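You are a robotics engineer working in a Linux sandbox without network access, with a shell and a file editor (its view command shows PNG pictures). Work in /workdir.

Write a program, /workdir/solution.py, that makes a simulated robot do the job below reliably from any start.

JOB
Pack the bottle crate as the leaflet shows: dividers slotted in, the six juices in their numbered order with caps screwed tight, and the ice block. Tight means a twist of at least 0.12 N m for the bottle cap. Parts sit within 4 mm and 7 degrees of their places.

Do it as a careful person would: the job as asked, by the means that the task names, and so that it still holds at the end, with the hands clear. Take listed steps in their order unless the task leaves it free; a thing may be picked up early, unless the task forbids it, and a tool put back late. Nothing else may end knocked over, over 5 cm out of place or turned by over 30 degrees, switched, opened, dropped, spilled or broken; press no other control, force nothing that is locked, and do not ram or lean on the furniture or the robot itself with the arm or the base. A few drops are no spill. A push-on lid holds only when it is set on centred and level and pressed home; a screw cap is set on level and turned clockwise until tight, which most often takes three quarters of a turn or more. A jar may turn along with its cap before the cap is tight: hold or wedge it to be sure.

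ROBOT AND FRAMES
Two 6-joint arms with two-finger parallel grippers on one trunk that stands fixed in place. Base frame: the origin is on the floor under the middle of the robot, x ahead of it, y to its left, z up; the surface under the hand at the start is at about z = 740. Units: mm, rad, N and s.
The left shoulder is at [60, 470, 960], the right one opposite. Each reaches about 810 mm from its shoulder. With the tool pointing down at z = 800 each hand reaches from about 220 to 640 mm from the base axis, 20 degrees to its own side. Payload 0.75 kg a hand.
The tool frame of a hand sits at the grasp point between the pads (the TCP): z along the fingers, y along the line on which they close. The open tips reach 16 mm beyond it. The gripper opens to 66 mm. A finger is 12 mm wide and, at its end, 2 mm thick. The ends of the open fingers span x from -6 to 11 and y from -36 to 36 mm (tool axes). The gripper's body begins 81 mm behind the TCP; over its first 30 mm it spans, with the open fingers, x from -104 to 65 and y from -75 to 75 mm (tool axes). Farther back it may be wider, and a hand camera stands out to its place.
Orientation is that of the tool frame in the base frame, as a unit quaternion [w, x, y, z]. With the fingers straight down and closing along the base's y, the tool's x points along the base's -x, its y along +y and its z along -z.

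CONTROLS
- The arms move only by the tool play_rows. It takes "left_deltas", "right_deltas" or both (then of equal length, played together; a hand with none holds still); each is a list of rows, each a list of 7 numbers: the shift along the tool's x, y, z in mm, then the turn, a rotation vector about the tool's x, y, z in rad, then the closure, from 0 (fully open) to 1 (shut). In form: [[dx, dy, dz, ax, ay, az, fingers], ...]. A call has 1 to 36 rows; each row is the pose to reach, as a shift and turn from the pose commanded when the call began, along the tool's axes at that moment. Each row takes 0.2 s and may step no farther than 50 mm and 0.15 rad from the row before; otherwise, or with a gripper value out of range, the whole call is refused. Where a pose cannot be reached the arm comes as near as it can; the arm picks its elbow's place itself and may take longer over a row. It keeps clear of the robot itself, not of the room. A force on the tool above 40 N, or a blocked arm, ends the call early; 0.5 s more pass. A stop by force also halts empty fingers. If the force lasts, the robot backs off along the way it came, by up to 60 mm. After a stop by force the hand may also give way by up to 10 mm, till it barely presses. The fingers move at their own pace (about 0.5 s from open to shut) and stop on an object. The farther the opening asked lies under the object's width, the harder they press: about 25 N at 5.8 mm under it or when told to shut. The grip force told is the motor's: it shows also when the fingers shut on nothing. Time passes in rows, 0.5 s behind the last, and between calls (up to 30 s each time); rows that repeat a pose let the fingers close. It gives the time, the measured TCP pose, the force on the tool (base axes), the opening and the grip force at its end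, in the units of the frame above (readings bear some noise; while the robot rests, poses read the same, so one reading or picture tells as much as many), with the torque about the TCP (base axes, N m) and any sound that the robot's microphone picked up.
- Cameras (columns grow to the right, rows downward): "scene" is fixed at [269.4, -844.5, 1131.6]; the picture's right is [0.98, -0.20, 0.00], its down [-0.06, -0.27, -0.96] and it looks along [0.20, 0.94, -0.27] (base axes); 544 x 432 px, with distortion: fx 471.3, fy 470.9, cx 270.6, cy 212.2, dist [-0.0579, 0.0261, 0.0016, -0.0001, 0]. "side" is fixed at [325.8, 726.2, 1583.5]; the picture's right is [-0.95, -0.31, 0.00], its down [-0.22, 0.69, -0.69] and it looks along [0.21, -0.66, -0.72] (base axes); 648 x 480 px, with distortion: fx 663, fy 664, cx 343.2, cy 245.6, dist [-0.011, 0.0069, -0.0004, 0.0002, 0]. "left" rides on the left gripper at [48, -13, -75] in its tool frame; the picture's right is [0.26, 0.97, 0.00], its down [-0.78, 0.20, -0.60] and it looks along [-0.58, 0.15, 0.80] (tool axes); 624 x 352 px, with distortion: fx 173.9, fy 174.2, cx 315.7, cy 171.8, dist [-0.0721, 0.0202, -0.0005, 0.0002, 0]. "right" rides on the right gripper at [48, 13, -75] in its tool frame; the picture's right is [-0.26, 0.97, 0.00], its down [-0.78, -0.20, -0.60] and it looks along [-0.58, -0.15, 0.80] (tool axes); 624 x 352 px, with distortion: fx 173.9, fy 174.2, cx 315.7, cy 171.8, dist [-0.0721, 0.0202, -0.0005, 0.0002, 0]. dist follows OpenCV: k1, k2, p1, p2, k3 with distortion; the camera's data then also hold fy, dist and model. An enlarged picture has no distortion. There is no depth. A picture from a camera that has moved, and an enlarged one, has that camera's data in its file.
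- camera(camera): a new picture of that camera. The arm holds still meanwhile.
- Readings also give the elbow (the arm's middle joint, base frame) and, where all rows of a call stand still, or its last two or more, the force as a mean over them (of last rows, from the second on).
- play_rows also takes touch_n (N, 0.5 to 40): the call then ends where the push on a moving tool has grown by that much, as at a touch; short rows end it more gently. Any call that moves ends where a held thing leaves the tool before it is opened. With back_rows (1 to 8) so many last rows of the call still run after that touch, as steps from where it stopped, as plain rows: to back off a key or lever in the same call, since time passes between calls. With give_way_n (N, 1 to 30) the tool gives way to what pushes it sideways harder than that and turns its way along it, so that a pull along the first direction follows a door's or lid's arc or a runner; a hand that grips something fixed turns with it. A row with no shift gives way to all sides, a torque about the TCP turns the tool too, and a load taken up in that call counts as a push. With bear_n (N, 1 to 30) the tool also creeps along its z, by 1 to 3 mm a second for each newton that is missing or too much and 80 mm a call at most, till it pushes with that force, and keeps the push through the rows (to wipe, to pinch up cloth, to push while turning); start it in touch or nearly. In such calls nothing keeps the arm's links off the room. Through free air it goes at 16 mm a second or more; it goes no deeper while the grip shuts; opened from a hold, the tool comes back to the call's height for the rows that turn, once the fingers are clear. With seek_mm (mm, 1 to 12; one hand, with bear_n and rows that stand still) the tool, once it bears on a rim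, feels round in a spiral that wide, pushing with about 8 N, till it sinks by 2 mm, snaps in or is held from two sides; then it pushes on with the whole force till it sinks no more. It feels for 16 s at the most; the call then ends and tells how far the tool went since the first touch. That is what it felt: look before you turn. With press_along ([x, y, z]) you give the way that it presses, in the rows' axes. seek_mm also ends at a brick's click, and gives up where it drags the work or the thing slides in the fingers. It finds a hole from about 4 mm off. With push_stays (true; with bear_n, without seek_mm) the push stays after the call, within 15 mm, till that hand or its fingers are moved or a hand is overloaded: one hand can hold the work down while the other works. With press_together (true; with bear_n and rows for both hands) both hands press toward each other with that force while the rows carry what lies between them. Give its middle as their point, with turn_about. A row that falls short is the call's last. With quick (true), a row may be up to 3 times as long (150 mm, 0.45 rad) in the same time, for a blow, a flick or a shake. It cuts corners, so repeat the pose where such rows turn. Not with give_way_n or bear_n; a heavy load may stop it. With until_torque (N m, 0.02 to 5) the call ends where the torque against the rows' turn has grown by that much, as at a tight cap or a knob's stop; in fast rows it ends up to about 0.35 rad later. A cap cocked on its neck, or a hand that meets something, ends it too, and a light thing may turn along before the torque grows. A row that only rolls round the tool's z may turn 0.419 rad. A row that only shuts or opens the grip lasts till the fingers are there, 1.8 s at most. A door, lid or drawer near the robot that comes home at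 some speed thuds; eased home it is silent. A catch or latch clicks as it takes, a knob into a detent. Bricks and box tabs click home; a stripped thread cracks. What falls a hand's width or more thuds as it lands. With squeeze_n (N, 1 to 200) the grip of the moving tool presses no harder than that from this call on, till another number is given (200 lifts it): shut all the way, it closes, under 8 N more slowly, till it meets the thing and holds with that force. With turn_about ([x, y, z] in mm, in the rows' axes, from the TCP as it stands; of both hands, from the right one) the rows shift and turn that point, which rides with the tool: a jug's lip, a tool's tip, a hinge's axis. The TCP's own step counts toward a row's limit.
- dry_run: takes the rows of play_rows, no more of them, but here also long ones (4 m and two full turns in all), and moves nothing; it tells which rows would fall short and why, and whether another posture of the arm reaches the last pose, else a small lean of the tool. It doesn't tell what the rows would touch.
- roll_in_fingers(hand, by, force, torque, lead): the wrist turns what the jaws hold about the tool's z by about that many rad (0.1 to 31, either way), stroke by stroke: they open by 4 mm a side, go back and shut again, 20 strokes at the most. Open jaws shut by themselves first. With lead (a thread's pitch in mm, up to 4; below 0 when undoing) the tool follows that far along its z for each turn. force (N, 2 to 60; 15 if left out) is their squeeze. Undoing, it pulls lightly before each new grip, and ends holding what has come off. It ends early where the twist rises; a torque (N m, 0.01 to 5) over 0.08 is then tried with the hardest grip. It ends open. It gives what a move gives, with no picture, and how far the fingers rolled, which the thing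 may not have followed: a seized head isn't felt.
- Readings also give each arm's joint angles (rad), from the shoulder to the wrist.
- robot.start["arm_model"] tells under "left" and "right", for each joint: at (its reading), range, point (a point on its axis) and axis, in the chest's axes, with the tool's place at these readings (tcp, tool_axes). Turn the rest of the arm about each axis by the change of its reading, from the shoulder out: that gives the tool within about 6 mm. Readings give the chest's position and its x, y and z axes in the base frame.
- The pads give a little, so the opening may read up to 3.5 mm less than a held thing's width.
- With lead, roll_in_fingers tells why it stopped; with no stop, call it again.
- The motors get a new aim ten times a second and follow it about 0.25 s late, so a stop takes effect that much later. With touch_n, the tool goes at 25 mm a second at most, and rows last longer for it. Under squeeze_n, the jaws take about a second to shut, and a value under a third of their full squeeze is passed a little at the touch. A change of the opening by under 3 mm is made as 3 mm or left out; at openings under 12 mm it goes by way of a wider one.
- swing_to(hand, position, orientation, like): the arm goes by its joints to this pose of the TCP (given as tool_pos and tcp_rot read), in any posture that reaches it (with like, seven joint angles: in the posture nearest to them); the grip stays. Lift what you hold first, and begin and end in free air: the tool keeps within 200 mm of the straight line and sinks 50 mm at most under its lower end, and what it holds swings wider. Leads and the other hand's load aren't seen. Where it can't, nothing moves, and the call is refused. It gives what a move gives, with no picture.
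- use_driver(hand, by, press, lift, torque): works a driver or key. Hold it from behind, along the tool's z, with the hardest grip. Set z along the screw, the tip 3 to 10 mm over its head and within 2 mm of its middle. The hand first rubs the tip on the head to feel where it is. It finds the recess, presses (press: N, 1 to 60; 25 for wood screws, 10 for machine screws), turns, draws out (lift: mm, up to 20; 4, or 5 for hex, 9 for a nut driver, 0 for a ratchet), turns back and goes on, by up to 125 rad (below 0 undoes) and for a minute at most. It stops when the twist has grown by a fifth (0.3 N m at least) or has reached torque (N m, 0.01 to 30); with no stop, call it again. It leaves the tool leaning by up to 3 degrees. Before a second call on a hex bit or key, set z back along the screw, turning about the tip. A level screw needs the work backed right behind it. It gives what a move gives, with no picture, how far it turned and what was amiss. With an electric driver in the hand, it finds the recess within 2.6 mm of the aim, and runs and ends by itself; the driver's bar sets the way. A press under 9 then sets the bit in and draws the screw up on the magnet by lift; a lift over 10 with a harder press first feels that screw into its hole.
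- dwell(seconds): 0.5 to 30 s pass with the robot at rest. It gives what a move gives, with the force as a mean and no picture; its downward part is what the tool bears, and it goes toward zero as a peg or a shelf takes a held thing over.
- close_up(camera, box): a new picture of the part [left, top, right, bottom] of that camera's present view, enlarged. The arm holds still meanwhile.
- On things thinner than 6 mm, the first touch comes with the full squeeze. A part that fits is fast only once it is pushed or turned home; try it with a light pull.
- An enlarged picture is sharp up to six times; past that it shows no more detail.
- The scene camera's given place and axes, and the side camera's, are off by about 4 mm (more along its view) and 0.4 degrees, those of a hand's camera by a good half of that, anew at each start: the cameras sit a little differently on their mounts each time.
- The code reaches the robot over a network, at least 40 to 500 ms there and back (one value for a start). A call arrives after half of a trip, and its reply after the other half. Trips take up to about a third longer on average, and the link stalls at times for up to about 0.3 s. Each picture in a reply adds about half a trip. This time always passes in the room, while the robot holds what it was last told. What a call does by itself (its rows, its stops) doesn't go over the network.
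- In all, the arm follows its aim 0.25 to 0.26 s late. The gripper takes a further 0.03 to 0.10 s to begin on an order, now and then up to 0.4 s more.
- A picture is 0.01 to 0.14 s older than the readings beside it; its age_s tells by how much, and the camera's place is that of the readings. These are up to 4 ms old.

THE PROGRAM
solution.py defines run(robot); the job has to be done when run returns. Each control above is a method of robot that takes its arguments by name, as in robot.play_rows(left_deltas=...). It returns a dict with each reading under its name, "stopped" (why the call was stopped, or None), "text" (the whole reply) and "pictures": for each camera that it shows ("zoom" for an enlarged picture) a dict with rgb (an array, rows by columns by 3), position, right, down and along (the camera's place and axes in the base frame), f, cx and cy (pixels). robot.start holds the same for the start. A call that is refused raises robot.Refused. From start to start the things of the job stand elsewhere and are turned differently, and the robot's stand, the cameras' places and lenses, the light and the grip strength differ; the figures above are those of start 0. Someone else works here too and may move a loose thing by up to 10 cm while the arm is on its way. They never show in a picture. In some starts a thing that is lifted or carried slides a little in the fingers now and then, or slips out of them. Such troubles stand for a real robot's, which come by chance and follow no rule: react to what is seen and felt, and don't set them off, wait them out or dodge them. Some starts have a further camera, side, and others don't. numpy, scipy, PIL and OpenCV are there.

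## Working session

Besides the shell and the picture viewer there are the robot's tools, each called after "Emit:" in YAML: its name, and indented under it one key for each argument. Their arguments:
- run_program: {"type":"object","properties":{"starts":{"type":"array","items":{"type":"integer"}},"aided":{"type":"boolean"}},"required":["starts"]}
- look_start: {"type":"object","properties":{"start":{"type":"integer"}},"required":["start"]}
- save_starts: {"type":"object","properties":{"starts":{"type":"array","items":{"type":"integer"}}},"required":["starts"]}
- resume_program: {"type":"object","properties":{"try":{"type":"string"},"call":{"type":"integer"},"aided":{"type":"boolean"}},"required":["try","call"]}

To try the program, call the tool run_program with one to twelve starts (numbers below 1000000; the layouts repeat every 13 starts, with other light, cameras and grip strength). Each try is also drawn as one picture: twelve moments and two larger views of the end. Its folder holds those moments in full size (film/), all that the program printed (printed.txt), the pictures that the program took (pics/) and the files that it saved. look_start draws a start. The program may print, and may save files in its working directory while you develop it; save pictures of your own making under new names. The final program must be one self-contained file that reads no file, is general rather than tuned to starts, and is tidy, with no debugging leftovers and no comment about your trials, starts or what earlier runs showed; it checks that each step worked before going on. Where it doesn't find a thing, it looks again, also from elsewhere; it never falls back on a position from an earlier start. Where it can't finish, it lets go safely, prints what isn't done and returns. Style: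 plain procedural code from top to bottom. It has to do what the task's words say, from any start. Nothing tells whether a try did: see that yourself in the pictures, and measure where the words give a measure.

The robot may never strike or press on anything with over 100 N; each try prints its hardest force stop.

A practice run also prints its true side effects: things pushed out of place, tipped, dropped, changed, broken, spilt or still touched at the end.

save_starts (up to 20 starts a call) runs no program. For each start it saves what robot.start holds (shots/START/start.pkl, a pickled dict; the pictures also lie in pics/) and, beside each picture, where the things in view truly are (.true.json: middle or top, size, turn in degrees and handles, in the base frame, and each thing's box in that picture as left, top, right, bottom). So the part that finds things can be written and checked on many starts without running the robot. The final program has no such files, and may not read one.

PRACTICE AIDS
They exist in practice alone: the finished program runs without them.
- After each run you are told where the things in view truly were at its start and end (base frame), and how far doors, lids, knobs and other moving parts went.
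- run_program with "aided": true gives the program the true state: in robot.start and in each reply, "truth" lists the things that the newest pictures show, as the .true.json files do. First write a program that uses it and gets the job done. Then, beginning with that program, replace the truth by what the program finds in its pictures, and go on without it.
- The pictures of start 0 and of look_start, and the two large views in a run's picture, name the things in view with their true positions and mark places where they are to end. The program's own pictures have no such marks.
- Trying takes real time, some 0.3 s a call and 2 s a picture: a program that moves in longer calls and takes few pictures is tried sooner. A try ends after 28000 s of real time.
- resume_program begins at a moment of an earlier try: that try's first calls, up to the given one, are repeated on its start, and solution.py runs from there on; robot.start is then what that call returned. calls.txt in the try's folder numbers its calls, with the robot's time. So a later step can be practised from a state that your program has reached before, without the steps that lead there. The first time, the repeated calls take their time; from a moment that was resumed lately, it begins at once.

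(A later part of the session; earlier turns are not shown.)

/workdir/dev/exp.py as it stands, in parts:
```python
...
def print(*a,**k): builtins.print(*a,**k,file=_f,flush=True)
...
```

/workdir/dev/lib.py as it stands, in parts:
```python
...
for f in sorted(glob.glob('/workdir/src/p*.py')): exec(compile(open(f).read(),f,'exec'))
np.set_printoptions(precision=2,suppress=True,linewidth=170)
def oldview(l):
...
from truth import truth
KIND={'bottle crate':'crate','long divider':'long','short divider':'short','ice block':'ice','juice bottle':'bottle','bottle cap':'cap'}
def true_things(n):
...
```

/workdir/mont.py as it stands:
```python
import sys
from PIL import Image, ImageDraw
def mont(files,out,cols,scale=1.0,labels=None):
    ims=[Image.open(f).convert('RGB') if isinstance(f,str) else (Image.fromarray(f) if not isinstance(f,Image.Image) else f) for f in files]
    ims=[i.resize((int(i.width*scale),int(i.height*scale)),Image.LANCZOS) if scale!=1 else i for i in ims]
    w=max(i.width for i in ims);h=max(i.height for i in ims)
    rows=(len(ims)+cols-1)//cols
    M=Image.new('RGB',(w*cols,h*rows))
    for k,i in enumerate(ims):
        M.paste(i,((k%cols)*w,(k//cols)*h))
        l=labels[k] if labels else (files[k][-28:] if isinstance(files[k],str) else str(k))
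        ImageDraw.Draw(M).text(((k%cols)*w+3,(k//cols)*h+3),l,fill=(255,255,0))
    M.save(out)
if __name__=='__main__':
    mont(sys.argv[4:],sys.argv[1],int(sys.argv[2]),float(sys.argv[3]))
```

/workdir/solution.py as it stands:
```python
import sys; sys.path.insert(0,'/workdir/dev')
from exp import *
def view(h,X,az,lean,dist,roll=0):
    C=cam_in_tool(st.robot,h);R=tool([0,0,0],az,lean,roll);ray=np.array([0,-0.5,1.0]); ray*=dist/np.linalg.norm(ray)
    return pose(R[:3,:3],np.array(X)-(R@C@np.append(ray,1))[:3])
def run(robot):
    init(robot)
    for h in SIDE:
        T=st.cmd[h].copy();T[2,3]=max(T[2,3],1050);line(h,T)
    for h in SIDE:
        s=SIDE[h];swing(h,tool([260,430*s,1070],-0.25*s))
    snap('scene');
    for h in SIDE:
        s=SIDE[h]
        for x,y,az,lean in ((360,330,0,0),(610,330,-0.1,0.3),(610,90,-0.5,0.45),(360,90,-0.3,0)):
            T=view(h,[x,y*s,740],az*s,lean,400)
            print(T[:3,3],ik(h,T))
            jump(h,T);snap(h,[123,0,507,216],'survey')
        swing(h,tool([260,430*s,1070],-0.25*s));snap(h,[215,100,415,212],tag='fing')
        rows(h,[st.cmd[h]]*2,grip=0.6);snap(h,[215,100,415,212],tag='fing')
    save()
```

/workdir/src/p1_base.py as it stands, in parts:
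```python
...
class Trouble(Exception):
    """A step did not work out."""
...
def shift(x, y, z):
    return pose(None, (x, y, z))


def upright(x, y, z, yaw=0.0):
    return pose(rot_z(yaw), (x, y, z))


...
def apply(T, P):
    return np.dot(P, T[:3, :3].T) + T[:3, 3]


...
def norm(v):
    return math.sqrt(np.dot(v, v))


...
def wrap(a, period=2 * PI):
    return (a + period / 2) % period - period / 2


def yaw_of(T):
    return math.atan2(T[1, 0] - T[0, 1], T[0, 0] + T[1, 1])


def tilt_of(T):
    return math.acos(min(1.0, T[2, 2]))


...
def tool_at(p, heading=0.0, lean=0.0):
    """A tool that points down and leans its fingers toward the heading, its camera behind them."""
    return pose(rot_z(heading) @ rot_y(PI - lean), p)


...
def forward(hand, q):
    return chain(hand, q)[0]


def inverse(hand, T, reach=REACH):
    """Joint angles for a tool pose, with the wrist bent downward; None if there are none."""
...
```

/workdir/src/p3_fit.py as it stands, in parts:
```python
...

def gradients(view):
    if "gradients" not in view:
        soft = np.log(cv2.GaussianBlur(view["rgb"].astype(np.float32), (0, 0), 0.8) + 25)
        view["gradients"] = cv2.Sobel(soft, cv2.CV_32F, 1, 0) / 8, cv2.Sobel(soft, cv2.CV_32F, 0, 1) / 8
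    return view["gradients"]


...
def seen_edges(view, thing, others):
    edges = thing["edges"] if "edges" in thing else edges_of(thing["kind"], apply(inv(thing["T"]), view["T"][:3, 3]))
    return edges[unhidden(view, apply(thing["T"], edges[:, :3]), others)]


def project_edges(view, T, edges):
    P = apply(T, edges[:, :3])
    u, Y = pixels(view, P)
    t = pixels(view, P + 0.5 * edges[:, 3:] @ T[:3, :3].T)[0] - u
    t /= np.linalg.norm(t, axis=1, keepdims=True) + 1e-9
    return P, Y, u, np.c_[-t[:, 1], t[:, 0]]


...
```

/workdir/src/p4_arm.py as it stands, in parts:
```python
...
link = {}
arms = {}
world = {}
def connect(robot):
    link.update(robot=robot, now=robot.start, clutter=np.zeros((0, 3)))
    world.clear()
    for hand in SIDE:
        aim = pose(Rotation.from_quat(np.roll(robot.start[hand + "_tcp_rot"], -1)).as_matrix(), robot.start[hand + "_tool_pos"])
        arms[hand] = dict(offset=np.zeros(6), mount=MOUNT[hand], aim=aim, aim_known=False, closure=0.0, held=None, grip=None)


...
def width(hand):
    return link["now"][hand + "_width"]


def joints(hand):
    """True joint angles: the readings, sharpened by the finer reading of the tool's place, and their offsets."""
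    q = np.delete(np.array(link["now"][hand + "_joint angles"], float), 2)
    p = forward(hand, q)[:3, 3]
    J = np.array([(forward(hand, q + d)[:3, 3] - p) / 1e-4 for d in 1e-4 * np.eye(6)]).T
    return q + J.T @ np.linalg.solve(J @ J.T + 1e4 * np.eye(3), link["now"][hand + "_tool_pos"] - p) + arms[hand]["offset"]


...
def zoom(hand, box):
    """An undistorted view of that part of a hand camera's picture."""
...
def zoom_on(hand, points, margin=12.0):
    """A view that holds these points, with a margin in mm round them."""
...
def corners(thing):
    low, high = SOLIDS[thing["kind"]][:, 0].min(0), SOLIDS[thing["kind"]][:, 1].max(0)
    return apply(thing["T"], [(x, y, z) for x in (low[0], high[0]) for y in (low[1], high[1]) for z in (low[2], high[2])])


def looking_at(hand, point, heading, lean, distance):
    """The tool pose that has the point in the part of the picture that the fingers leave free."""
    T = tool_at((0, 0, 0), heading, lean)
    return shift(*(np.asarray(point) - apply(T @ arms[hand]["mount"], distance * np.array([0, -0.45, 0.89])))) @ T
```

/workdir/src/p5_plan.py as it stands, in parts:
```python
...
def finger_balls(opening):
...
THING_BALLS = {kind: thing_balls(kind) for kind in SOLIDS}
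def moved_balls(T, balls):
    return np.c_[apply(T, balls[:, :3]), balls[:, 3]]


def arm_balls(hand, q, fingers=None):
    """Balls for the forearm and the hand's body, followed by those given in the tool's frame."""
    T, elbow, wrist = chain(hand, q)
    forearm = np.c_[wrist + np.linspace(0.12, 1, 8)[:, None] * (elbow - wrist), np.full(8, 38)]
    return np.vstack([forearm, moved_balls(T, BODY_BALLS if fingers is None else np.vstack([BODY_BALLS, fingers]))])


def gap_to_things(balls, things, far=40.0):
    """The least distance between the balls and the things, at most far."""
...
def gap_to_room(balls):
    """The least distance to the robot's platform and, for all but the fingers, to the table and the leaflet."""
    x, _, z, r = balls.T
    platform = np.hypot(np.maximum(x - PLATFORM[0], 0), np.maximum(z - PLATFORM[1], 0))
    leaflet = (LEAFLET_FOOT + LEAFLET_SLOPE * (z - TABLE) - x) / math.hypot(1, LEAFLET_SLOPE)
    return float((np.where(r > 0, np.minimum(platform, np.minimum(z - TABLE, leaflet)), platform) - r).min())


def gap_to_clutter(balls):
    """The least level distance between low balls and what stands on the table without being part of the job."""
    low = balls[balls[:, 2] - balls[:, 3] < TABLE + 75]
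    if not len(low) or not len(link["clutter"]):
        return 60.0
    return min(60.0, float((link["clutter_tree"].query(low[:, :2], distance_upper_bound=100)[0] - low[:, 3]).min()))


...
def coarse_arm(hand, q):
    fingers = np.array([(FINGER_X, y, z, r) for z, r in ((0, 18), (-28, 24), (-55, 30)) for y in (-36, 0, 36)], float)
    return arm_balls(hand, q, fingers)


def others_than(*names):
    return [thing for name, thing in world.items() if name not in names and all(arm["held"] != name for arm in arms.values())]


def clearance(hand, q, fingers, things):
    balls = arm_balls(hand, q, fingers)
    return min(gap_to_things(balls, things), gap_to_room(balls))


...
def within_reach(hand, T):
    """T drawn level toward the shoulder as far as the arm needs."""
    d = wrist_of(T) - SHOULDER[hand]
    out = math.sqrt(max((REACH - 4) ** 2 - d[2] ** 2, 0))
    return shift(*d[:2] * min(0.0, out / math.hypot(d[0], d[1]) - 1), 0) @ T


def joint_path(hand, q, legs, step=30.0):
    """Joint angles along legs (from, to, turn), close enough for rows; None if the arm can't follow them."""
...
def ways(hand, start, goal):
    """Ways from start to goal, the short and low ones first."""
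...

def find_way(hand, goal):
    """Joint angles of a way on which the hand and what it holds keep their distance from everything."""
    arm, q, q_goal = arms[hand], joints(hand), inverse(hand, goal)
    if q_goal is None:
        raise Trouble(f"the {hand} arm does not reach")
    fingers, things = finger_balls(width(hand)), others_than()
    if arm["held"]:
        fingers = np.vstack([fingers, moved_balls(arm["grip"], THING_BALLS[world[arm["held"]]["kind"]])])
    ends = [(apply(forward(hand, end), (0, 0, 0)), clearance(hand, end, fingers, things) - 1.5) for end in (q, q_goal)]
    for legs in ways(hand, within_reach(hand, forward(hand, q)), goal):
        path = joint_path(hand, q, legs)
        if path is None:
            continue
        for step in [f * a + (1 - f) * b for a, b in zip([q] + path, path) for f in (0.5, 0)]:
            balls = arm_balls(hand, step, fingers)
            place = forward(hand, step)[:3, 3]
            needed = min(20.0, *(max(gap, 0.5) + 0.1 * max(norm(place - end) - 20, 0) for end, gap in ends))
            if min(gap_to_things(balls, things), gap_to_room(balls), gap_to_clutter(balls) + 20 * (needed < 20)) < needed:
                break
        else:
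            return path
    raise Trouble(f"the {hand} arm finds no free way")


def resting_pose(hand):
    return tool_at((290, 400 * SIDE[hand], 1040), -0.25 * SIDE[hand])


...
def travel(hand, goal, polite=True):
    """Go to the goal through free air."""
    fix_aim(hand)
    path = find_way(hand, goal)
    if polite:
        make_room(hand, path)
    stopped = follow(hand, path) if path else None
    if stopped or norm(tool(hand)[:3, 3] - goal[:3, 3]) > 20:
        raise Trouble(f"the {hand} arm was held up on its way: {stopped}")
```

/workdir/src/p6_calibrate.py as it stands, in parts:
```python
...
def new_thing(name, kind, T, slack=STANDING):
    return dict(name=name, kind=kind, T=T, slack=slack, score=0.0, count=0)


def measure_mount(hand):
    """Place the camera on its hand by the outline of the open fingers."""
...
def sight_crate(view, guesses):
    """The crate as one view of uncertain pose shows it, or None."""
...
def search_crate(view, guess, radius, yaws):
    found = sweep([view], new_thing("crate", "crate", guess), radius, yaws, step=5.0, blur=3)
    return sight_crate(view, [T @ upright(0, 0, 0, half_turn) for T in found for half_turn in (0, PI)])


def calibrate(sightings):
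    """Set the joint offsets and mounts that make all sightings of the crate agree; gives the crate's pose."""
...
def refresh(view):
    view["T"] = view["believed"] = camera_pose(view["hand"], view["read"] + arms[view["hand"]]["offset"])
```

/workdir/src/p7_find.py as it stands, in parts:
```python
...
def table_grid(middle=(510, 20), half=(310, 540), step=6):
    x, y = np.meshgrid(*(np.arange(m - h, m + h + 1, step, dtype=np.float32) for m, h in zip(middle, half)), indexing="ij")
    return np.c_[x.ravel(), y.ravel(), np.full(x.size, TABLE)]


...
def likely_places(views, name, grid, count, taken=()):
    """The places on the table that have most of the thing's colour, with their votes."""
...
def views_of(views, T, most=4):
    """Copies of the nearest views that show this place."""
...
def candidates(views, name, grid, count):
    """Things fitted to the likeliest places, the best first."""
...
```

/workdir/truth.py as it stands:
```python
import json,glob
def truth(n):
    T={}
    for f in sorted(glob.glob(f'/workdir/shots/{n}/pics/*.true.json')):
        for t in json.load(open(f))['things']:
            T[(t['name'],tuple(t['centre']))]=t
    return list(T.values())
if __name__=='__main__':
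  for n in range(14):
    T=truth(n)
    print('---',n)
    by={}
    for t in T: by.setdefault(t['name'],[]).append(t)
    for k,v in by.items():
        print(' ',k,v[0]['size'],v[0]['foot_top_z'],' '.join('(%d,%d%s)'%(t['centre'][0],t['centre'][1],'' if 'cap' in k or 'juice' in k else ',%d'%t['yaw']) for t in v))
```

```bash
cd /workdir/src; python3 - <<'E'
s=open('p4_arm.py').read()
a=s.index("def looking_at")
s=s[:a]+'''def looking_at(hand, point, heading, lean, distance, roll=0.0):
    """The tool pose that has the point in the part of the picture that the fingers leave free."""
    T = tool_at((0, 0, 0), heading, lean) @ upright(0, 0, 0, roll)
    return shift(*(np.asarray(point) - apply(T @ arms[hand]["mount"], distance * np.array([0, -0.45, 0.89])))) @ T


'''
open('p4_arm.py','w').write(s)
s=open('p5_plan.py').read()
a=s.index("def find_way");b=s.index("def resting_pose")
s=s[:a]+'''def find_way(hand, q, goal, fingers, things):
    """Joint angles of a way on which the hand keeps its distance from the things, or None."""
    q_goal = inverse(hand, goal)
    if q_goal is None:
        return None
    ends = [(forward(hand, end)[:3, 3], clearance(hand, end, fingers, things) - 1.5) for end in (q, q_goal)]
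    for legs in ways(hand, within_reach(hand, forward(hand, q)), goal):
        path = joint_path(hand, q, legs)
        if path is None:
            continue
        for step in [f * a + (1 - f) * b for a, b in zip([q] + path, path) for f in (0.5, 0)]:
            balls, place = arm_balls(hand, step, fingers), forward(hand, step)[:3, 3]
            needed = min(20.0, *(max(gap, 0.5) + 0.1 * max(norm(place - end) - 60, 0) for end, gap in ends))
            if min(gap_to_things(balls, things), gap_to_room(balls), gap_to_clutter(balls) + 60 * (needed < 20)) < needed:
                break
        else:
            return path
    return None


def loaded_fingers(opening, kind=None, grip=None):
    fingers = finger_balls(opening)
    return fingers if kind is None else np.vstack([fingers, moved_balls(inv(grip), THING_BALLS[kind])])


'''+s[b:]
s=s.replace('''    path = find_way(hand, goal)
    if polite:''','''    arm = arms[hand]
    fingers = loaded_fingers(width(hand), world[arm["held"]]["kind"], arm["grip"]) if arm["held"] else finger_balls(width(hand))
    path = find_way(hand, joints(hand), goal, fingers, others_than())
    if path is None:
        raise Trouble(f"the {hand} arm finds no free way")
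    if polite:''')
open('p5_plan.py','w').write(s)
E
cat > p8_survey.py <<'E'
# ---------------------------------------------------------------- the first look round

STATIONS = ((360, 90, -0.3, 0.0), (610, 90, -0.5, 0.45), (610, 330, -0.1, 0.3), (360, 330, 0.0, 0.0))


def survey_views(turn=0.0):
    """Pictures of the whole table, from four stations on each side."""
    views = []
    for hand, s in SIDE.items():
        for x, y, heading, lean in STATIONS:
            travel(hand, within_reach(hand, looking_at(hand, (x, y * s, TABLE), heading * s + turn, lean, 400)))
            if "measured_mount" not in arms[hand]:
                measure_mount(hand)
            views.append(zoom(hand, (123, 0, 507, 216)))
    return views


def level(T, z=TABLE):
    return upright(T[0, 3], T[1, 3], z, yaw_of(T))


def first_sight_of_crate(views):
    for place, _ in likely_places(views, "crate", table_grid(), 4):
        for view in views_of(views, shift(*place), 3):
            sighting = search_crate(view, shift(*place), 70, np.radians(PROBES["crate"][3]))
            if sighting and sighting["score"] > 0.75:
                return sighting
    return None


def calibration_poses(hand, crate, count=5):
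    """Poses high over the table that show the crate, with joint angles as unlike as can be."""
    middle = apply(crate, (0, 0, 45))
    outward = math.atan2(*(middle - SHOULDER[hand])[1::-1])
    poses = [looking_at(hand, middle, outward + turn, lean, distance, roll) for distance in (290, 350) for turn in (0, -0.5, 0.5)
             for lean in (0.0, 0.25, 0.5, 0.75) for roll in (0, -0.7, 0.7, -1.4, 1.4)]
    found = [(T, inverse(hand, T, REACH - 8)) for T in poses]
    found = [(T, q) for T, q in found if q is not None and q[4] > 0.45 and (coarse_arm(hand, q) @ (0, 0, 1, -1)).min() > TABLE + 165]
    chosen = found[:1]
    while len(chosen) < min(count, len(found)):
        chosen.append(max(found, key=lambda item: min(norm((item[1] - q) * (2, 1, 1, 1.5, 1, 0.6)) for _, q in chosen)))
    return [T for T, _ in sorted(chosen, key=lambda item: item[1][5])]


def calibrate_on_crate(first):
    """Show the crate to each hand from several sides and work out where the arms truly are."""
    sightings, views = [first], []
    crate = calibrate(sightings)
    for hand in SIDE:
        for T in calibration_poses(hand, crate):
            travel(hand, T)
            known = sum(s["hand"] == hand for s in sightings)
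            views.append(zoom_on(hand, corners(dict(kind="crate", T=crate)), 12 if known > 1 else 40))
            sighting = search_crate(views[-1], crate, 15 if known > 1 else 60, np.radians([-6, -3, 0, 3, 6]))
            if sighting:
                sightings.append(sighting)
                crate = calibrate(sightings)
        travel(hand, resting_pose(hand))
    for view in views:
        refresh(view)
    sightings = [s for s in (sight_crate(view, [crate, crate @ upright(0, 0, 0, PI)]) for view in views) if s]
    if any(sum(s["hand"] == hand for s in sightings) < 3 for hand in SIDE):
        raise Trouble("the crate was not seen well enough")
    world["crate"] = new_thing("crate", "crate", calibrate(sightings))
    trace("sightings", [(s["hand"][0], round(s["score"], 2), round(float(s["misfit"]), 1)) for s in sightings], [arms[h]["offset"] * 1000 for h in SIDE])  #DBG


def find_dividers(views):
    for name, y in RACK_SLOTS.items():
        world[name] = new_thing(name, name.split()[0], world["rack"]["T"] @ shift(0, y, 6))
    fit(views_of(views, world["rack"]["T"]), [world[name] for name in RACK_SLOTS], others_than(), (4, 3, 2.5))


def find_all(views):
    """Enter into the world whatever is missing from it and can be seen."""
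    for name in BOTTLES[:5] + ["ice", "rack"] + BOTTLES[5:]:
        if name not in world:
            found = candidates(views, name, table_grid(), 6)
            if found and found[0]["merit"] > 0.55 * SURE[found[0]["kind"]]:
                world[name] = found[0]
                if name == "rack":
                    find_dividers(views)
    missing = [name for name in CAPS if name not in world]
    for cap in candidates(views, "cap", table_grid(), 12) if missing else []:
        if missing and cap["merit"] > 0.6 * SURE["cap"] and gap_to_things(moved_balls(cap["T"], np.array([[0, 0, 8.0, 0]])), others_than()) > 8:
            name = missing.pop(0)
            world[name] = dict(cap, name=name)
    return [name for name in BOTTLES + CAPS + ["ice", "rack"] if name not in world]


def look_round():
    views = survey_views()
    first = first_sight_of_crate(views) or first_sight_of_crate(survey_views(0.5))
    if not first:
        raise Trouble("the crate was not found")
    calibrate_on_crate(first)
    for view in views:
        refresh(view)
    for turn in (0.5, -0.5, None):
        missing = find_all(views)
        if not missing or turn is None:
            break
        views = survey_views(turn)
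    if missing:
        raise Trouble("not found: " + ", ".join(missing))
    link["views"] = views  #DBG
    world["rack"]["home"] = world["rack"]["T"]


E
cat > p9_job.py <<'E'
def run(robot):
    connect(robot)
    look_round()
E
cat > ../dev/harness.py <<'E'


# ================= development harness
import pickle as _pk, time as _tm, traceback as _tb, os as _os, json as _js
np.set_printoptions(precision=1, suppress=True, linewidth=200)
_out = open('out.txt', 'w')
_S = dict(n=0, truth=None, pics=0)
def _fmt(a):
    if isinstance(a, float): return '%.2f' % a
    if isinstance(a, np.ndarray) and a.shape == (4, 4): return '<%.1f %.1f %.1f y%.1f t%.1f>' % (*a[:3, 3], yaw_of(a) / DEG, min(tilt_of(a), PI - tilt_of(a)) / DEG)
    return str(a)
def trace(*a):
    print('#%d t%.0f c%.0f' % (_S['n'], link.get('now', {}).get('t', 0), _tm.process_time()), *[_fmt(x) for x in a], file=_out, flush=True)
class _Proxy:
    def __init__(s, r): s._r = r; s.start = r.start; s.Refused = r.Refused
    def __getattr__(s, k):
        f = getattr(s._r, k)
        def g(**kw):
            _S['n'] += 1
            r = f(**kw)
            if r.get('truth'): _S['truth'] = r['truth']
            if r.get('stopped'): trace('STOPPED', k, r['stopped'])
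            for key in r:
                if 'sound' in key: trace('SOUND', r[key])
            return r
        return g
def checkpoint(tag):
    _pk.dump(dict(arms=arms, world=world, link={k: v for k, v in link.items() if k not in ('robot', 'now', 'views', 'lens')}), open('state_%d.pkl' % _S['n'], 'wb'))
    trace('CHECKPOINT', tag)
def restore(robot, path):
    d = _pk.load(open(path, 'rb')); arms.update(d['arms']); world.clear(); world.update(d['world']); link.update(d['link']); link.update(robot=robot, now=robot.start)
    _S['n'] = int(path.split('_')[-1][:-4])
def draw(view, things, others=()):
    img = (255 * (view['rgb'] / 255.) ** 0.7).astype(np.uint8)
    oo = [t for t in things if t['kind'] in SOLIDS] + [o for o in others if all(o.get('name') != t.get('name') for t in things)]
    for t in things:
        e = seen_edges(view, t, oo)
        if len(e):
            for x, y in project_edges(view, t['T'], e)[2].round().astype(int): img[y, x] = (0, 255, 0) if t['kind'] in ('crate', 'rack', 'cap') else (255, 0, 255)
    return img
def show(tag, views, things, others=()):
    _S['pics'] += 1
    ims = [draw(v, things, others) for v in views]; h = max(i.shape[0] for i in ims)
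    cv2.imwrite('o%03d_%d_%s.jpg' % (_S['pics'], _S['n'], tag.replace(' ', '')), np.hstack([np.pad(i, ((0, h - i.shape[0]), (0, 0), (0, 0))) for i in ims])[..., ::-1], [1, 92])
def keep(tag, obj):
    def slim(o):
        if isinstance(o, dict): return {k: slim(v) for k, v in o.items() if k not in ('gradients', 'colours') and not isinstance(k, tuple)}
        if isinstance(o, (list, tuple)): return type(o)(slim(v) for v in o)
        return o
    _pk.dump(slim(obj), open('k_%d_%s.pkl' % (_S['n'], tag.replace(' ', '')), 'wb'))
_KIND = {'bottle crate': 'crate', 'long divider': 'long', 'short divider': 'short', 'ice block': 'ice', 'juice bottle': 'bottle', 'bottle cap': 'cap'}
def truth_error(thing):
    L = _S['truth'] or []
    L = [t for t in (L['things'] if isinstance(L, dict) else L) if _KIND.get(t['name']) == thing['kind']]
    if not L: return ''
    c = apply(thing['T'], (0, 0, HEIGHT[thing['kind']] / 2)); t = min(L, key=lambda t: norm(c - t['centre']))
    return 'TRUE %s y%s t%s err %s %.1f' % (t['centre'], t['yaw'], t['tilt'], c - t['centre'], wrap(yaw_of(thing['T']) / DEG - t['yaw'], 90 if thing['kind'] == 'bottle' else 180))
_run = run
def run(robot):
    robot = _Proxy(robot); _S['truth'] = robot.start.get('truth')
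    try:
        dev_run(robot)
    except Exception:
        trace('EXC', _tb.format_exc()); print('EXC', _tb.format_exc()[-300:])
    trace('END')
def dev_run(robot): _run(robot)
E
cat > ../build.py <<'E'
import glob,sys,re
src=''.join(open(f).read() for f in sorted(glob.glob('/workdir/src/p*.py')))
if len(sys.argv)>1 and sys.argv[1]=='final':
    src=''.join(l for l in src.splitlines(True) if '#DBG' not in l)
else:
    src+=open('/workdir/dev/harness.py').read()
    if len(sys.argv)>1: src+=open(sys.argv[1]).read()
compile(src,'solution.py','exec')
open('/workdir/solution.py','w').write(src);print(len(src.splitlines()),'lines')
E
cat > ../dev/t1.py <<'E'
def dev_run(robot):
    connect(robot); look_round(); checkpoint('looked')
    keep('survey',link['views'])
    for t in world.values(): trace(t['name'],t['T'],t['score'],t.get('merit',''))
    for h in SIDE: trace(h,(inv(arms[h]['measured_mount'])@arms[h]['mount'])[:3,3])
E
cd ..; sed -i 's/^np.set_printoptions(precision=2/trace=show=keep=checkpoint=lambda *a:None\nnp.set_printoptions(precision=2/' dev/lib.py; python3 build.py dev/t1.py; python3 - <<'E'
import pickle
print([ (round(s['left_tool_pos'][2]),round(s['right_tool_pos'][2])) for s in (pickle.load(open(f'/workdir/shots/{n}/start.pkl','rb')) for n in range(20))])
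E
```

```text
1260 lines
[(1074, 969), (1044, 1091), (1001, 1028), (1005, 1027), (970, 1005), (1069, 1045), (967, 994), (1078, 1051), (1004, 1004), (1049, 968), (1072, 1004), (1027, 1014), (1014, 1012), (1004, 969), (969, 1093), (1031, 1025), (1079, 1097), (1023, 961), (992, 1019), (1064, 1075)]
```

Emit:
run_program:
  starts: [0,1,2,7]

```text
start 0: the program ran to its end; ended at 107 s after 46 calls; force stops 0; side effects: none; picture: runs/009_start0/film.png
truly, at the start (base frame, mm): bottle crate middle [534.0, 115.0, 773.0], turned -81.0 degrees; long divider middle [673.0, -109.0, 775.0], turned -97.0 degrees; short divider middle [601.0, -100.0, 775.0], turned -97.0 degrees; short divider middle [637.0, -104.0, 775.0], turned -97.0 degrees; ice block middle [375.0, 202.0, 784.0], turned 69.0 degrees; juice bottle middle [460.0, 304.0, 804.0], turned -113.0 degrees; juice bottle middle [659.0, 149.0, 804.0], turned -120.0 degrees; juice bottle middle [662.0, 376.0, 804.0], turned 92.0 degrees; juice bottle middle [623.0, 304.0, 804.0], turned -6.0 degrees; juice bottle middle [303.0, 249.0, 804.0], turned -87.0 degrees; juice bottle middle [552.0, 287.0, 804.0], turned -13.0 degrees; bottle cap middle [452.0, -168.0, 748.0], turned -1.0 degrees; bottle cap middle [372.0, -19.0, 748.0], turned 37.0 degrees; bottle cap middle [361.0, 62.0, 748.0], turned 12.0 degrees; bottle cap middle [678.0, -262.0, 748.0], turned -79.0 degrees; bottle cap middle [536.0, -217.0, 748.0], turned 158.0 degrees
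truly, at the end (base frame, mm): bottle crate middle [534.0, 115.0, 773.0], turned -81.0 degrees; long divider middle [673.0, -109.0, 775.0], turned -97.0 degrees; short divider middle [601.0, -100.0, 775.0], turned -97.0 degrees; short divider middle [637.0, -104.0, 775.0], turned -97.0 degrees; ice block middle [375.0, 202.0, 784.0], turned 69.0 degrees; juice bottle middle [460.0, 304.0, 804.0], turned -113.0 degrees; juice bottle middle [659.0, 149.0, 804.0], turned -120.0 degrees; juice bottle middle [662.0, 376.0, 804.0], turned 92.0 degrees; juice bottle middle [623.0, 304.0, 804.0], turned -6.0 degrees; juice bottle middle [303.0, 249.0, 804.0], turned -87.0 degrees; juice bottle middle [552.0, 287.0, 804.0], turned -13.0 degrees; bottle cap middle [452.0, -168.0, 748.0], turned -1.0 degrees; bottle cap middle [372.0, -19.0, 748.0], turned 37.0 degrees; bottle cap middle [361.0, 62.0, 748.0], turned 12.0 degrees; bottle cap middle [678.0, -262.0, 748.0], turned -79.0 degrees; bottle cap middle [536.0, -217.0, 748.0], turned 158.0 degrees

start 1: the program ran to its end; ended at 109 s after 46 calls; force stops 0; side effects: none; picture: runs/009_start1/film.png
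truly, at the start (base frame, mm): bottle crate middle [387.0, -65.0, 773.0], turned 174.0 degrees; long divider middle [654.0, -289.0, 775.0], turned -98.0 degrees; short divider middle [583.0, -279.0, 775.0], turned -98.0 degrees; short divider middle [618.0, -284.0, 775.0], turned -98.0 degrees; ice block middle [581.0, -64.0, 784.0], turned -1.0 degrees; juice bottle middle [609.0, 224.0, 804.0], turned 17.0 degrees; juice bottle middle [645.0, -149.0, 804.0], turned 95.0 degrees; juice bottle middle [418.0, 129.0, 804.0], turned -145.0 degrees; juice bottle middle [639.0, 42.0, 804.0], turned 119.0 degrees; juice bottle middle [592.0, 143.0, 804.0], turned 53.0 degrees; juice bottle middle [331.0, 217.0, 804.0], turned -93.0 degrees; bottle cap middle [522.0, -211.0, 748.0], turned -10.0 degrees; bottle cap middle [458.0, -228.0, 748.0], turned -30.0 degrees; bottle cap middle [516.0, -295.0, 748.0], turned -20.0 degrees; bottle cap middle [539.0, 22.0, 748.0], turned -82.0 degrees; bottle cap middle [277.0, -227.0, 748.0], turned 27.0 degrees
truly, at the end (base frame, mm): bottle crate middle [387.0, -65.0, 773.0], turned 174.0 degrees; long divider middle [654.0, -289.0, 775.0], turned -98.0 degrees; short divider middle [583.0, -279.0, 775.0], turned -98.0 degrees; short divider middle [618.0, -284.0, 775.0], turned -98.0 degrees; ice block middle [581.0, -64.0, 784.0], turned -1.0 degrees; juice bottle middle [609.0, 224.0, 804.0], turned 17.0 degrees; juice bottle middle [645.0, -149.0, 804.0], turned 95.0 degrees; juice bottle middle [418.0, 129.0, 804.0], turned -145.0 degrees; juice bottle middle [639.0, 42.0, 804.0], turned 119.0 degrees; juice bottle middle [592.0, 143.0, 804.0], turned 53.0 degrees; juice bottle middle [331.0, 217.0, 804.0], turned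 -93.0 degrees; bottle cap middle [522.0, -211.0, 748.0], turned -10.0 degrees; bottle cap middle [458.0, -228.0, 748.0], turned -30.0 degrees; bottle cap middle [516.0, -295.0, 748.0], turned -20.0 degrees; bottle cap middle [539.0, 22.0, 748.0], turned -82.0 degrees; bottle cap middle [277.0, -227.0, 748.0], turned 27.0 degrees

start 2: the program ran to its end; ended at 100 s after 44 calls; force stops 0; side effects: none; picture: runs/009_start2/film.png
truly, at the start (base frame, mm): bottle crate middle [536.0, -14.0, 773.0], turned -95.0 degrees; long divider middle [697.0, -311.0, 775.0], turned -85.0 degrees; short divider middle [626.0, -318.0, 775.0], turned -85.0 degrees; short divider middle [662.0, -314.0, 775.0], turned -85.0 degrees; ice block middle [643.0, -13.0, 784.0], turned 93.0 degrees; juice bottle middle [398.0, 60.0, 804.0], turned -39.0 degrees; juice bottle middle [452.0, 237.0, 804.0], turned -104.0 degrees; juice bottle middle [272.0, 223.0, 804.0], turned -147.0 degrees; juice bottle middle [670.0, 170.0, 804.0], turned -76.0 degrees; juice bottle middle [550.0, 174.0, 804.0], turned 97.0 degrees; juice bottle middle [667.0, 91.0, 804.0], turned 104.0 degrees; bottle cap middle [507.0, -185.0, 748.0], turned -84.0 degrees; bottle cap middle [339.0, -266.0, 748.0], turned 26.0 degrees; bottle cap middle [423.0, -181.0, 748.0], turned -77.0 degrees; bottle cap middle [315.0, -148.0, 748.0], turned -50.0 degrees; bottle cap middle [362.0, -77.0, 748.0], turned -27.0 degrees
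truly, at the end (base frame, mm): bottle crate middle [536.0, -14.0, 773.0], turned -95.0 degrees; long divider middle [697.0, -311.0, 775.0], turned -85.0 degrees; short divider middle [626.0, -318.0, 775.0], turned -85.0 degrees; short divider middle [662.0, -314.0, 775.0], turned -85.0 degrees; ice block middle [643.0, -13.0, 784.0], turned 93.0 degrees; juice bottle middle [398.0, 60.0, 804.0], turned -39.0 degrees; juice bottle middle [452.0, 237.0, 804.0], turned -104.0 degrees; juice bottle middle [272.0, 223.0, 804.0], turned -147.0 degrees; juice bottle middle [670.0, 170.0, 804.0], turned -76.0 degrees; juice bottle middle [550.0, 174.0, 804.0], turned 97.0 degrees; juice bottle middle [667.0, 91.0, 804.0], turned 104.0 degrees; bottle cap middle [507.0, -185.0, 748.0], turned -84.0 degrees; bottle cap middle [339.0, -266.0, 748.0], turned 26.0 degrees; bottle cap middle [423.0, -181.0, 748.0], turned -77.0 degrees; bottle cap middle [315.0, -148.0, 748.0], turned -50.0 degrees; bottle cap middle [362.0, -77.0, 748.0], turned -27.0 degrees

start 7: the program ran to its end; ended at 99 s after 46 calls; force stops 0; side effects: none; picture: runs/009_start7/film.png
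truly, at the start (base frame, mm): bottle crate middle [530.0, 160.0, 773.0], turned -90.0 degrees; long divider middle [649.0, -65.0, 775.0], turned -64.0 degrees; short divider middle [584.0, -97.0, 775.0], turned -64.0 degrees; short divider middle [617.0, -81.0, 775.0], turned -64.0 degrees; ice block middle [675.0, 262.0, 784.0], turned 79.0 degrees; juice bottle middle [536.0, 340.0, 804.0], turned -28.0 degrees; juice bottle middle [532.0, 437.0, 804.0], turned 145.0 degrees; juice bottle middle [349.0, 129.0, 804.0], turned 120.0 degrees; juice bottle middle [330.0, 439.0, 804.0], turned 62.0 degrees; juice bottle middle [639.0, 106.0, 804.0], turned -67.0 degrees; juice bottle middle [353.0, 261.0, 804.0], turned 22.0 degrees; bottle cap middle [466.0, 14.0, 748.0], turned 22.0 degrees; bottle cap middle [370.0, -206.0, 748.0], turned -102.0 degrees; bottle cap middle [655.0, -231.0, 748.0], turned 61.0 degrees; bottle cap middle [421.0, 171.0, 748.0], turned -168.0 degrees; bottle cap middle [372.0, 62.0, 748.0], turned 84.0 degrees
truly, at the end (base frame, mm): bottle crate middle [530.0, 160.0, 773.0], turned -90.0 degrees; long divider middle [649.0, -65.0, 775.0], turned -64.0 degrees; short divider middle [584.0, -97.0, 775.0], turned -64.0 degrees; short divider middle [617.0, -81.0, 775.0], turned -64.0 degrees; ice block middle [675.0, 262.0, 784.0], turned 79.0 degrees; juice bottle middle [536.0, 340.0, 804.0], turned -28.0 degrees; juice bottle middle [532.0, 437.0, 804.0], turned 145.0 degrees; juice bottle middle [349.0, 129.0, 804.0], turned 120.0 degrees; juice bottle middle [330.0, 439.0, 804.0], turned 62.0 degrees; juice bottle middle [639.0, 106.0, 804.0], turned -67.0 degrees; juice bottle middle [353.0, 261.0, 804.0], turned 22.0 degrees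; bottle cap middle [466.0, 14.0, 748.0], turned 22.0 degrees; bottle cap middle [370.0, -206.0, 748.0], turned -102.0 degrees; bottle cap middle [655.0, -231.0, 748.0], turned 61.0 degrees; bottle cap middle [421.0, 171.0, 748.0], turned -168.0 degrees; bottle cap middle [372.0, 62.0, 748.0], turned 84.0 degrees
```

```bash
cd /workdir/runs; for s in 0 1 2 7; do echo == $s; grep -v "cap [2-5]" 009_start$s/out.txt | cut -c1-260; done; head -5 009_start0/calls.txt; tail -3 009_start0/calls.txt
```

```text
== 0
#46 t107 c21 sightings [('l', 0.93, 0.9), ('l', 0.99, 0.9), ('l', 0.97, 1.0), ('l', 0.99, 1.4), ('l', 1.0, 1.3), ('r', 0.98, 1.5), ('r', 0.96, 1.0), ('r', 0.97, 0.9), ('r', 0.97, 1.9), ('r', 1.0, 0.9)] [array([-1.2, -3.5,  2.7, -0. ,  0.7, -5.3]), array([-17.9
#46 t107 c33 CHECKPOINT looked
#46 t107 c33 crate <534.1 116.7 740.0 y-81.2 t0.0> 0.00 
#46 t107 c33 bottle 1 <459.8 305.5 740.0 y66.5 t0.0> 0.79 0.40
#46 t107 c33 bottle 2 <661.9 150.9 740.0 y60.9 t0.0> 0.83 0.50
#46 t107 c33 bottle 3 <663.8 379.2 739.9 y2.5 t0.0> 0.76 0.39
#46 t107 c33 bottle 4 <624.3 305.8 740.0 y83.5 t0.0> 0.69 0.26
#46 t107 c33 bottle 5 <302.9 249.4 740.0 y2.3 t0.0> 0.81 0.42
#46 t107 c33 ice <374.4 200.1 739.8 y69.7 t0.1> 0.90 0.56
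#46 t107 c33 rack <638.3 -102.6 739.8 y-96.5 t0.0> 0.83 0.63
#46 t107 c33 short a <603.4 -98.6 745.6 y-95.1 t0.0> 0.78 
#46 t107 c33 short b <638.1 -102.5 745.9 y-96.9 t0.1> 0.88 
#46 t107 c33 long <674.3 -106.9 745.9 y-97.1 t0.0> 0.88 
#46 t107 c33 bottle 6 <553.4 288.0 740.1 y75.1 t0.0> 0.78 0.35
#46 t107 c33 cap 1 <372.0 -18.4 740.0 y0.1 t0.0> 0.98 0.91
#46 t107 c33 cap 6 <451.7 -167.3 740.0 y-0.0 t0.0> 0.97 0.86
#46 t107 c33 left [-0.1  0.2 -0. ]
#46 t107 c33 right [ 0.1 -0.3 -0.2]
#46 t107 c33 END
== 1
#46 t109 c21 sightings [('l', 0.94, 1.5), ('l', 0.99, 0.8), ('l', 0.97, 0.8), ('l', 0.99, 1.6), ('l', 1.0, 1.2), ('r', 0.97, 1.2), ('r', 0.99, 0.9), ('r', 1.0, 1.0), ('r', 0.95, 1.0), ('r', 0.9, 1.0)] [array([ 13.3,  -6.2,   8.6, -25.3,  -4.5,  19. ]), array([
#46 t109 c29 CHECKPOINT looked
#46 t109 c29 crate <383.6 -63.8 740.0 y173.2 t0.0> 0.00 
#46 t109 c29 bottle 1 <607.8 223.5 740.1 y15.0 t0.1> 0.87 0.56
#46 t109 c29 bottle 2 <643.4 -149.4 740.0 y3.9 t0.0> 0.88 0.62
#46 t109 c29 bottle 3 <415.8 129.4 740.0 y33.9 t0.0> 0.81 0.43
#46 t109 c29 bottle 4 <637.3 40.7 740.0 y28.2 t0.0> 0.85 0.58
#46 t109 c29 bottle 5 <590.3 142.3 740.1 y52.6 t0.1> 0.87 0.52
#46 t109 c29 ice <578.2 -63.6 740.0 y-1.0 t0.0> 0.93 0.69
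#46 t109 c29 rack <614.3 -283.8 739.9 y-99.0 t0.1> 0.91 0.74
#46 t109 c29 short a <579.2 -278.0 745.9 y-98.9 t0.1> 0.94 
#46 t109 c29 short b <615.1 -283.5 745.9 y-99.0 t0.1> 0.94 
#46 t109 c29 long <650.8 -289.3 745.9 y-98.9 t0.1> 0.89 
#46 t109 c29 bottle 6 <328.7 217.4 740.0 y86.6 t0.1> 0.82 0.50
#46 t109 c29 cap 1 <535.4 21.9 739.9 y-0.2 t0.0> 0.97 0.91
#46 t109 c29 cap 6 <433.2 -346.9 740.0 y-0.0 t0.0> 0.96 0.85
#46 t109 c29 left [ 0.   0.1 -0.2]
#46 t109 c29 right [-0.3 -0.4 -0.2]
#46 t109 c29 END
== 2
#44 t100 c22 sightings [('l', 0.89, 0.9), ('l', 0.96, 1.2), ('l', 0.99, 1.6), ('l', 0.97, 0.8), ('l', 0.98, 1.4), ('r', 0.96, 1.8), ('r', 0.99, 1.4), ('r', 0.98, 1.2), ('r', 0.97, 1.3), ('r', 0.99, 2.0)] [array([-17.1,  -9.5,  11.3,  40.2,   0.4,  80.1]), arra
#44 t100 c31 CHECKPOINT looked
#44 t100 c31 crate <536.7 -13.2 740.0 y-94.2 t0.0> 0.00 
#44 t100 c31 bottle 1 <397.5 59.6 740.0 y52.5 t0.1> 0.77 0.42
#44 t100 c31 bottle 2 <451.6 237.9 740.0 y76.3 t0.0> 0.82 0.45
#44 t100 c31 bottle 3 <270.2 223.5 740.0 y31.4 t0.0> 0.82 0.42
#44 t100 c31 bottle 4 <670.3 172.3 740.0 y13.4 t0.1> 0.80 0.51
#44 t100 c31 bottle 5 <549.7 174.4 740.0 y6.8 t0.1> 0.80 0.36
#44 t100 c31 ice <643.5 -11.5 739.9 y95.2 t0.0> 0.94 0.72
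#44 t100 c31 rack <663.5 -313.9 739.8 y-84.9 t0.0> 0.76 0.51
#44 t100 c31 short a <628.0 -316.8 745.8 y-84.6 t0.0> 0.81 
#44 t100 c31 short b <663.8 -313.8 745.8 y-83.7 t0.0> 0.81 
#44 t100 c31 long <700.4 -310.6 745.6 y-84.4 t0.0> 0.77 
#44 t100 c31 bottle 6 <669.2 92.7 740.1 y18.1 t0.0> 0.75 0.43
#44 t100 c31 cap 1 <314.1 -148.2 740.0 y-0.0 t0.0> 0.98 0.91
#44 t100 c31 cap 6 <422.8 -180.2 740.0 y0.0 t0.0> 0.89 0.72
#44 t100 c31 left [-0.1  0.5  0. ]
#44 t100 c31 right [-0.  -0.  -0.2]
#44 t100 c31 END
== 7
#46 t99 c21 sightings [('l', 0.95, 1.3), ('l', 0.98, 0.8), ('l', 1.0, 1.0), ('l', 0.96, 0.8), ('l', 0.99, 1.3), ('r', 0.97, 0.9), ('r', 0.94, 0.9), ('r', 0.95, 0.9), ('r', 0.98, 1.6), ('r', 0.99, 2.3)] [array([  5.8,   2.1,  -1.4, -27.3,  20.5,   8.6]), array(
#46 t99 c31 CHECKPOINT looked
#46 t99 c31 crate <527.8 161.6 740.0 y-89.9 t0.0> 0.00 
#46 t99 c31 bottle 1 <535.2 343.2 740.0 y61.2 t0.1> 0.80 0.39
#46 t99 c31 bottle 2 <530.4 439.8 740.0 y53.8 t0.0> 0.83 0.46
#46 t99 c31 bottle 3 <348.2 131.4 739.9 y27.1 t0.1> 0.72 0.31
#46 t99 c31 bottle 4 <327.1 442.4 740.0 y65.1 t0.0> 0.73 0.35
#46 t99 c31 bottle 5 <639.5 107.5 740.0 y19.6 t0.0> 0.77 0.33
#46 t99 c31 ice <675.5 264.3 739.8 y78.9 t0.1> 0.99 0.84
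#46 t99 c31 rack <616.6 -79.3 739.8 y-63.5 t0.1> 0.81 0.59
#46 t99 c31 short a <584.9 -94.8 745.7 y-63.4 t0.1> 0.84 
#46 t99 c31 short b <617.4 -78.4 745.7 y-63.5 t0.1> 0.85 
#46 t99 c31 long <650.0 -62.5 745.7 y-63.1 t0.1> 0.83 
#46 t99 c31 bottle 6 <350.6 263.2 739.9 y21.2 t0.1> 0.82 0.51
#46 t99 c31 cap 1 <468.6 -55.1 739.9 y-0.0 t0.0> 0.98 0.86
#46 t99 c31 cap 6 <653.9 -229.4 739.9 y8.2 t0.0> 0.81 0.61
#46 t99 c31 left [-0.3  0.2  0.1]
#46 t99 c31 right [ 0.4  0.1 -0. ]
#46 t99 c31 END
1 1.0 s swing_to
2 2.5 s play_rows
3 2.7 s close_up
4 3.1 s close_up
5 5.3 s play_rows
44 100.6 s play_rows
45 100.8 s close_up
46 106.9 s play_rows
```

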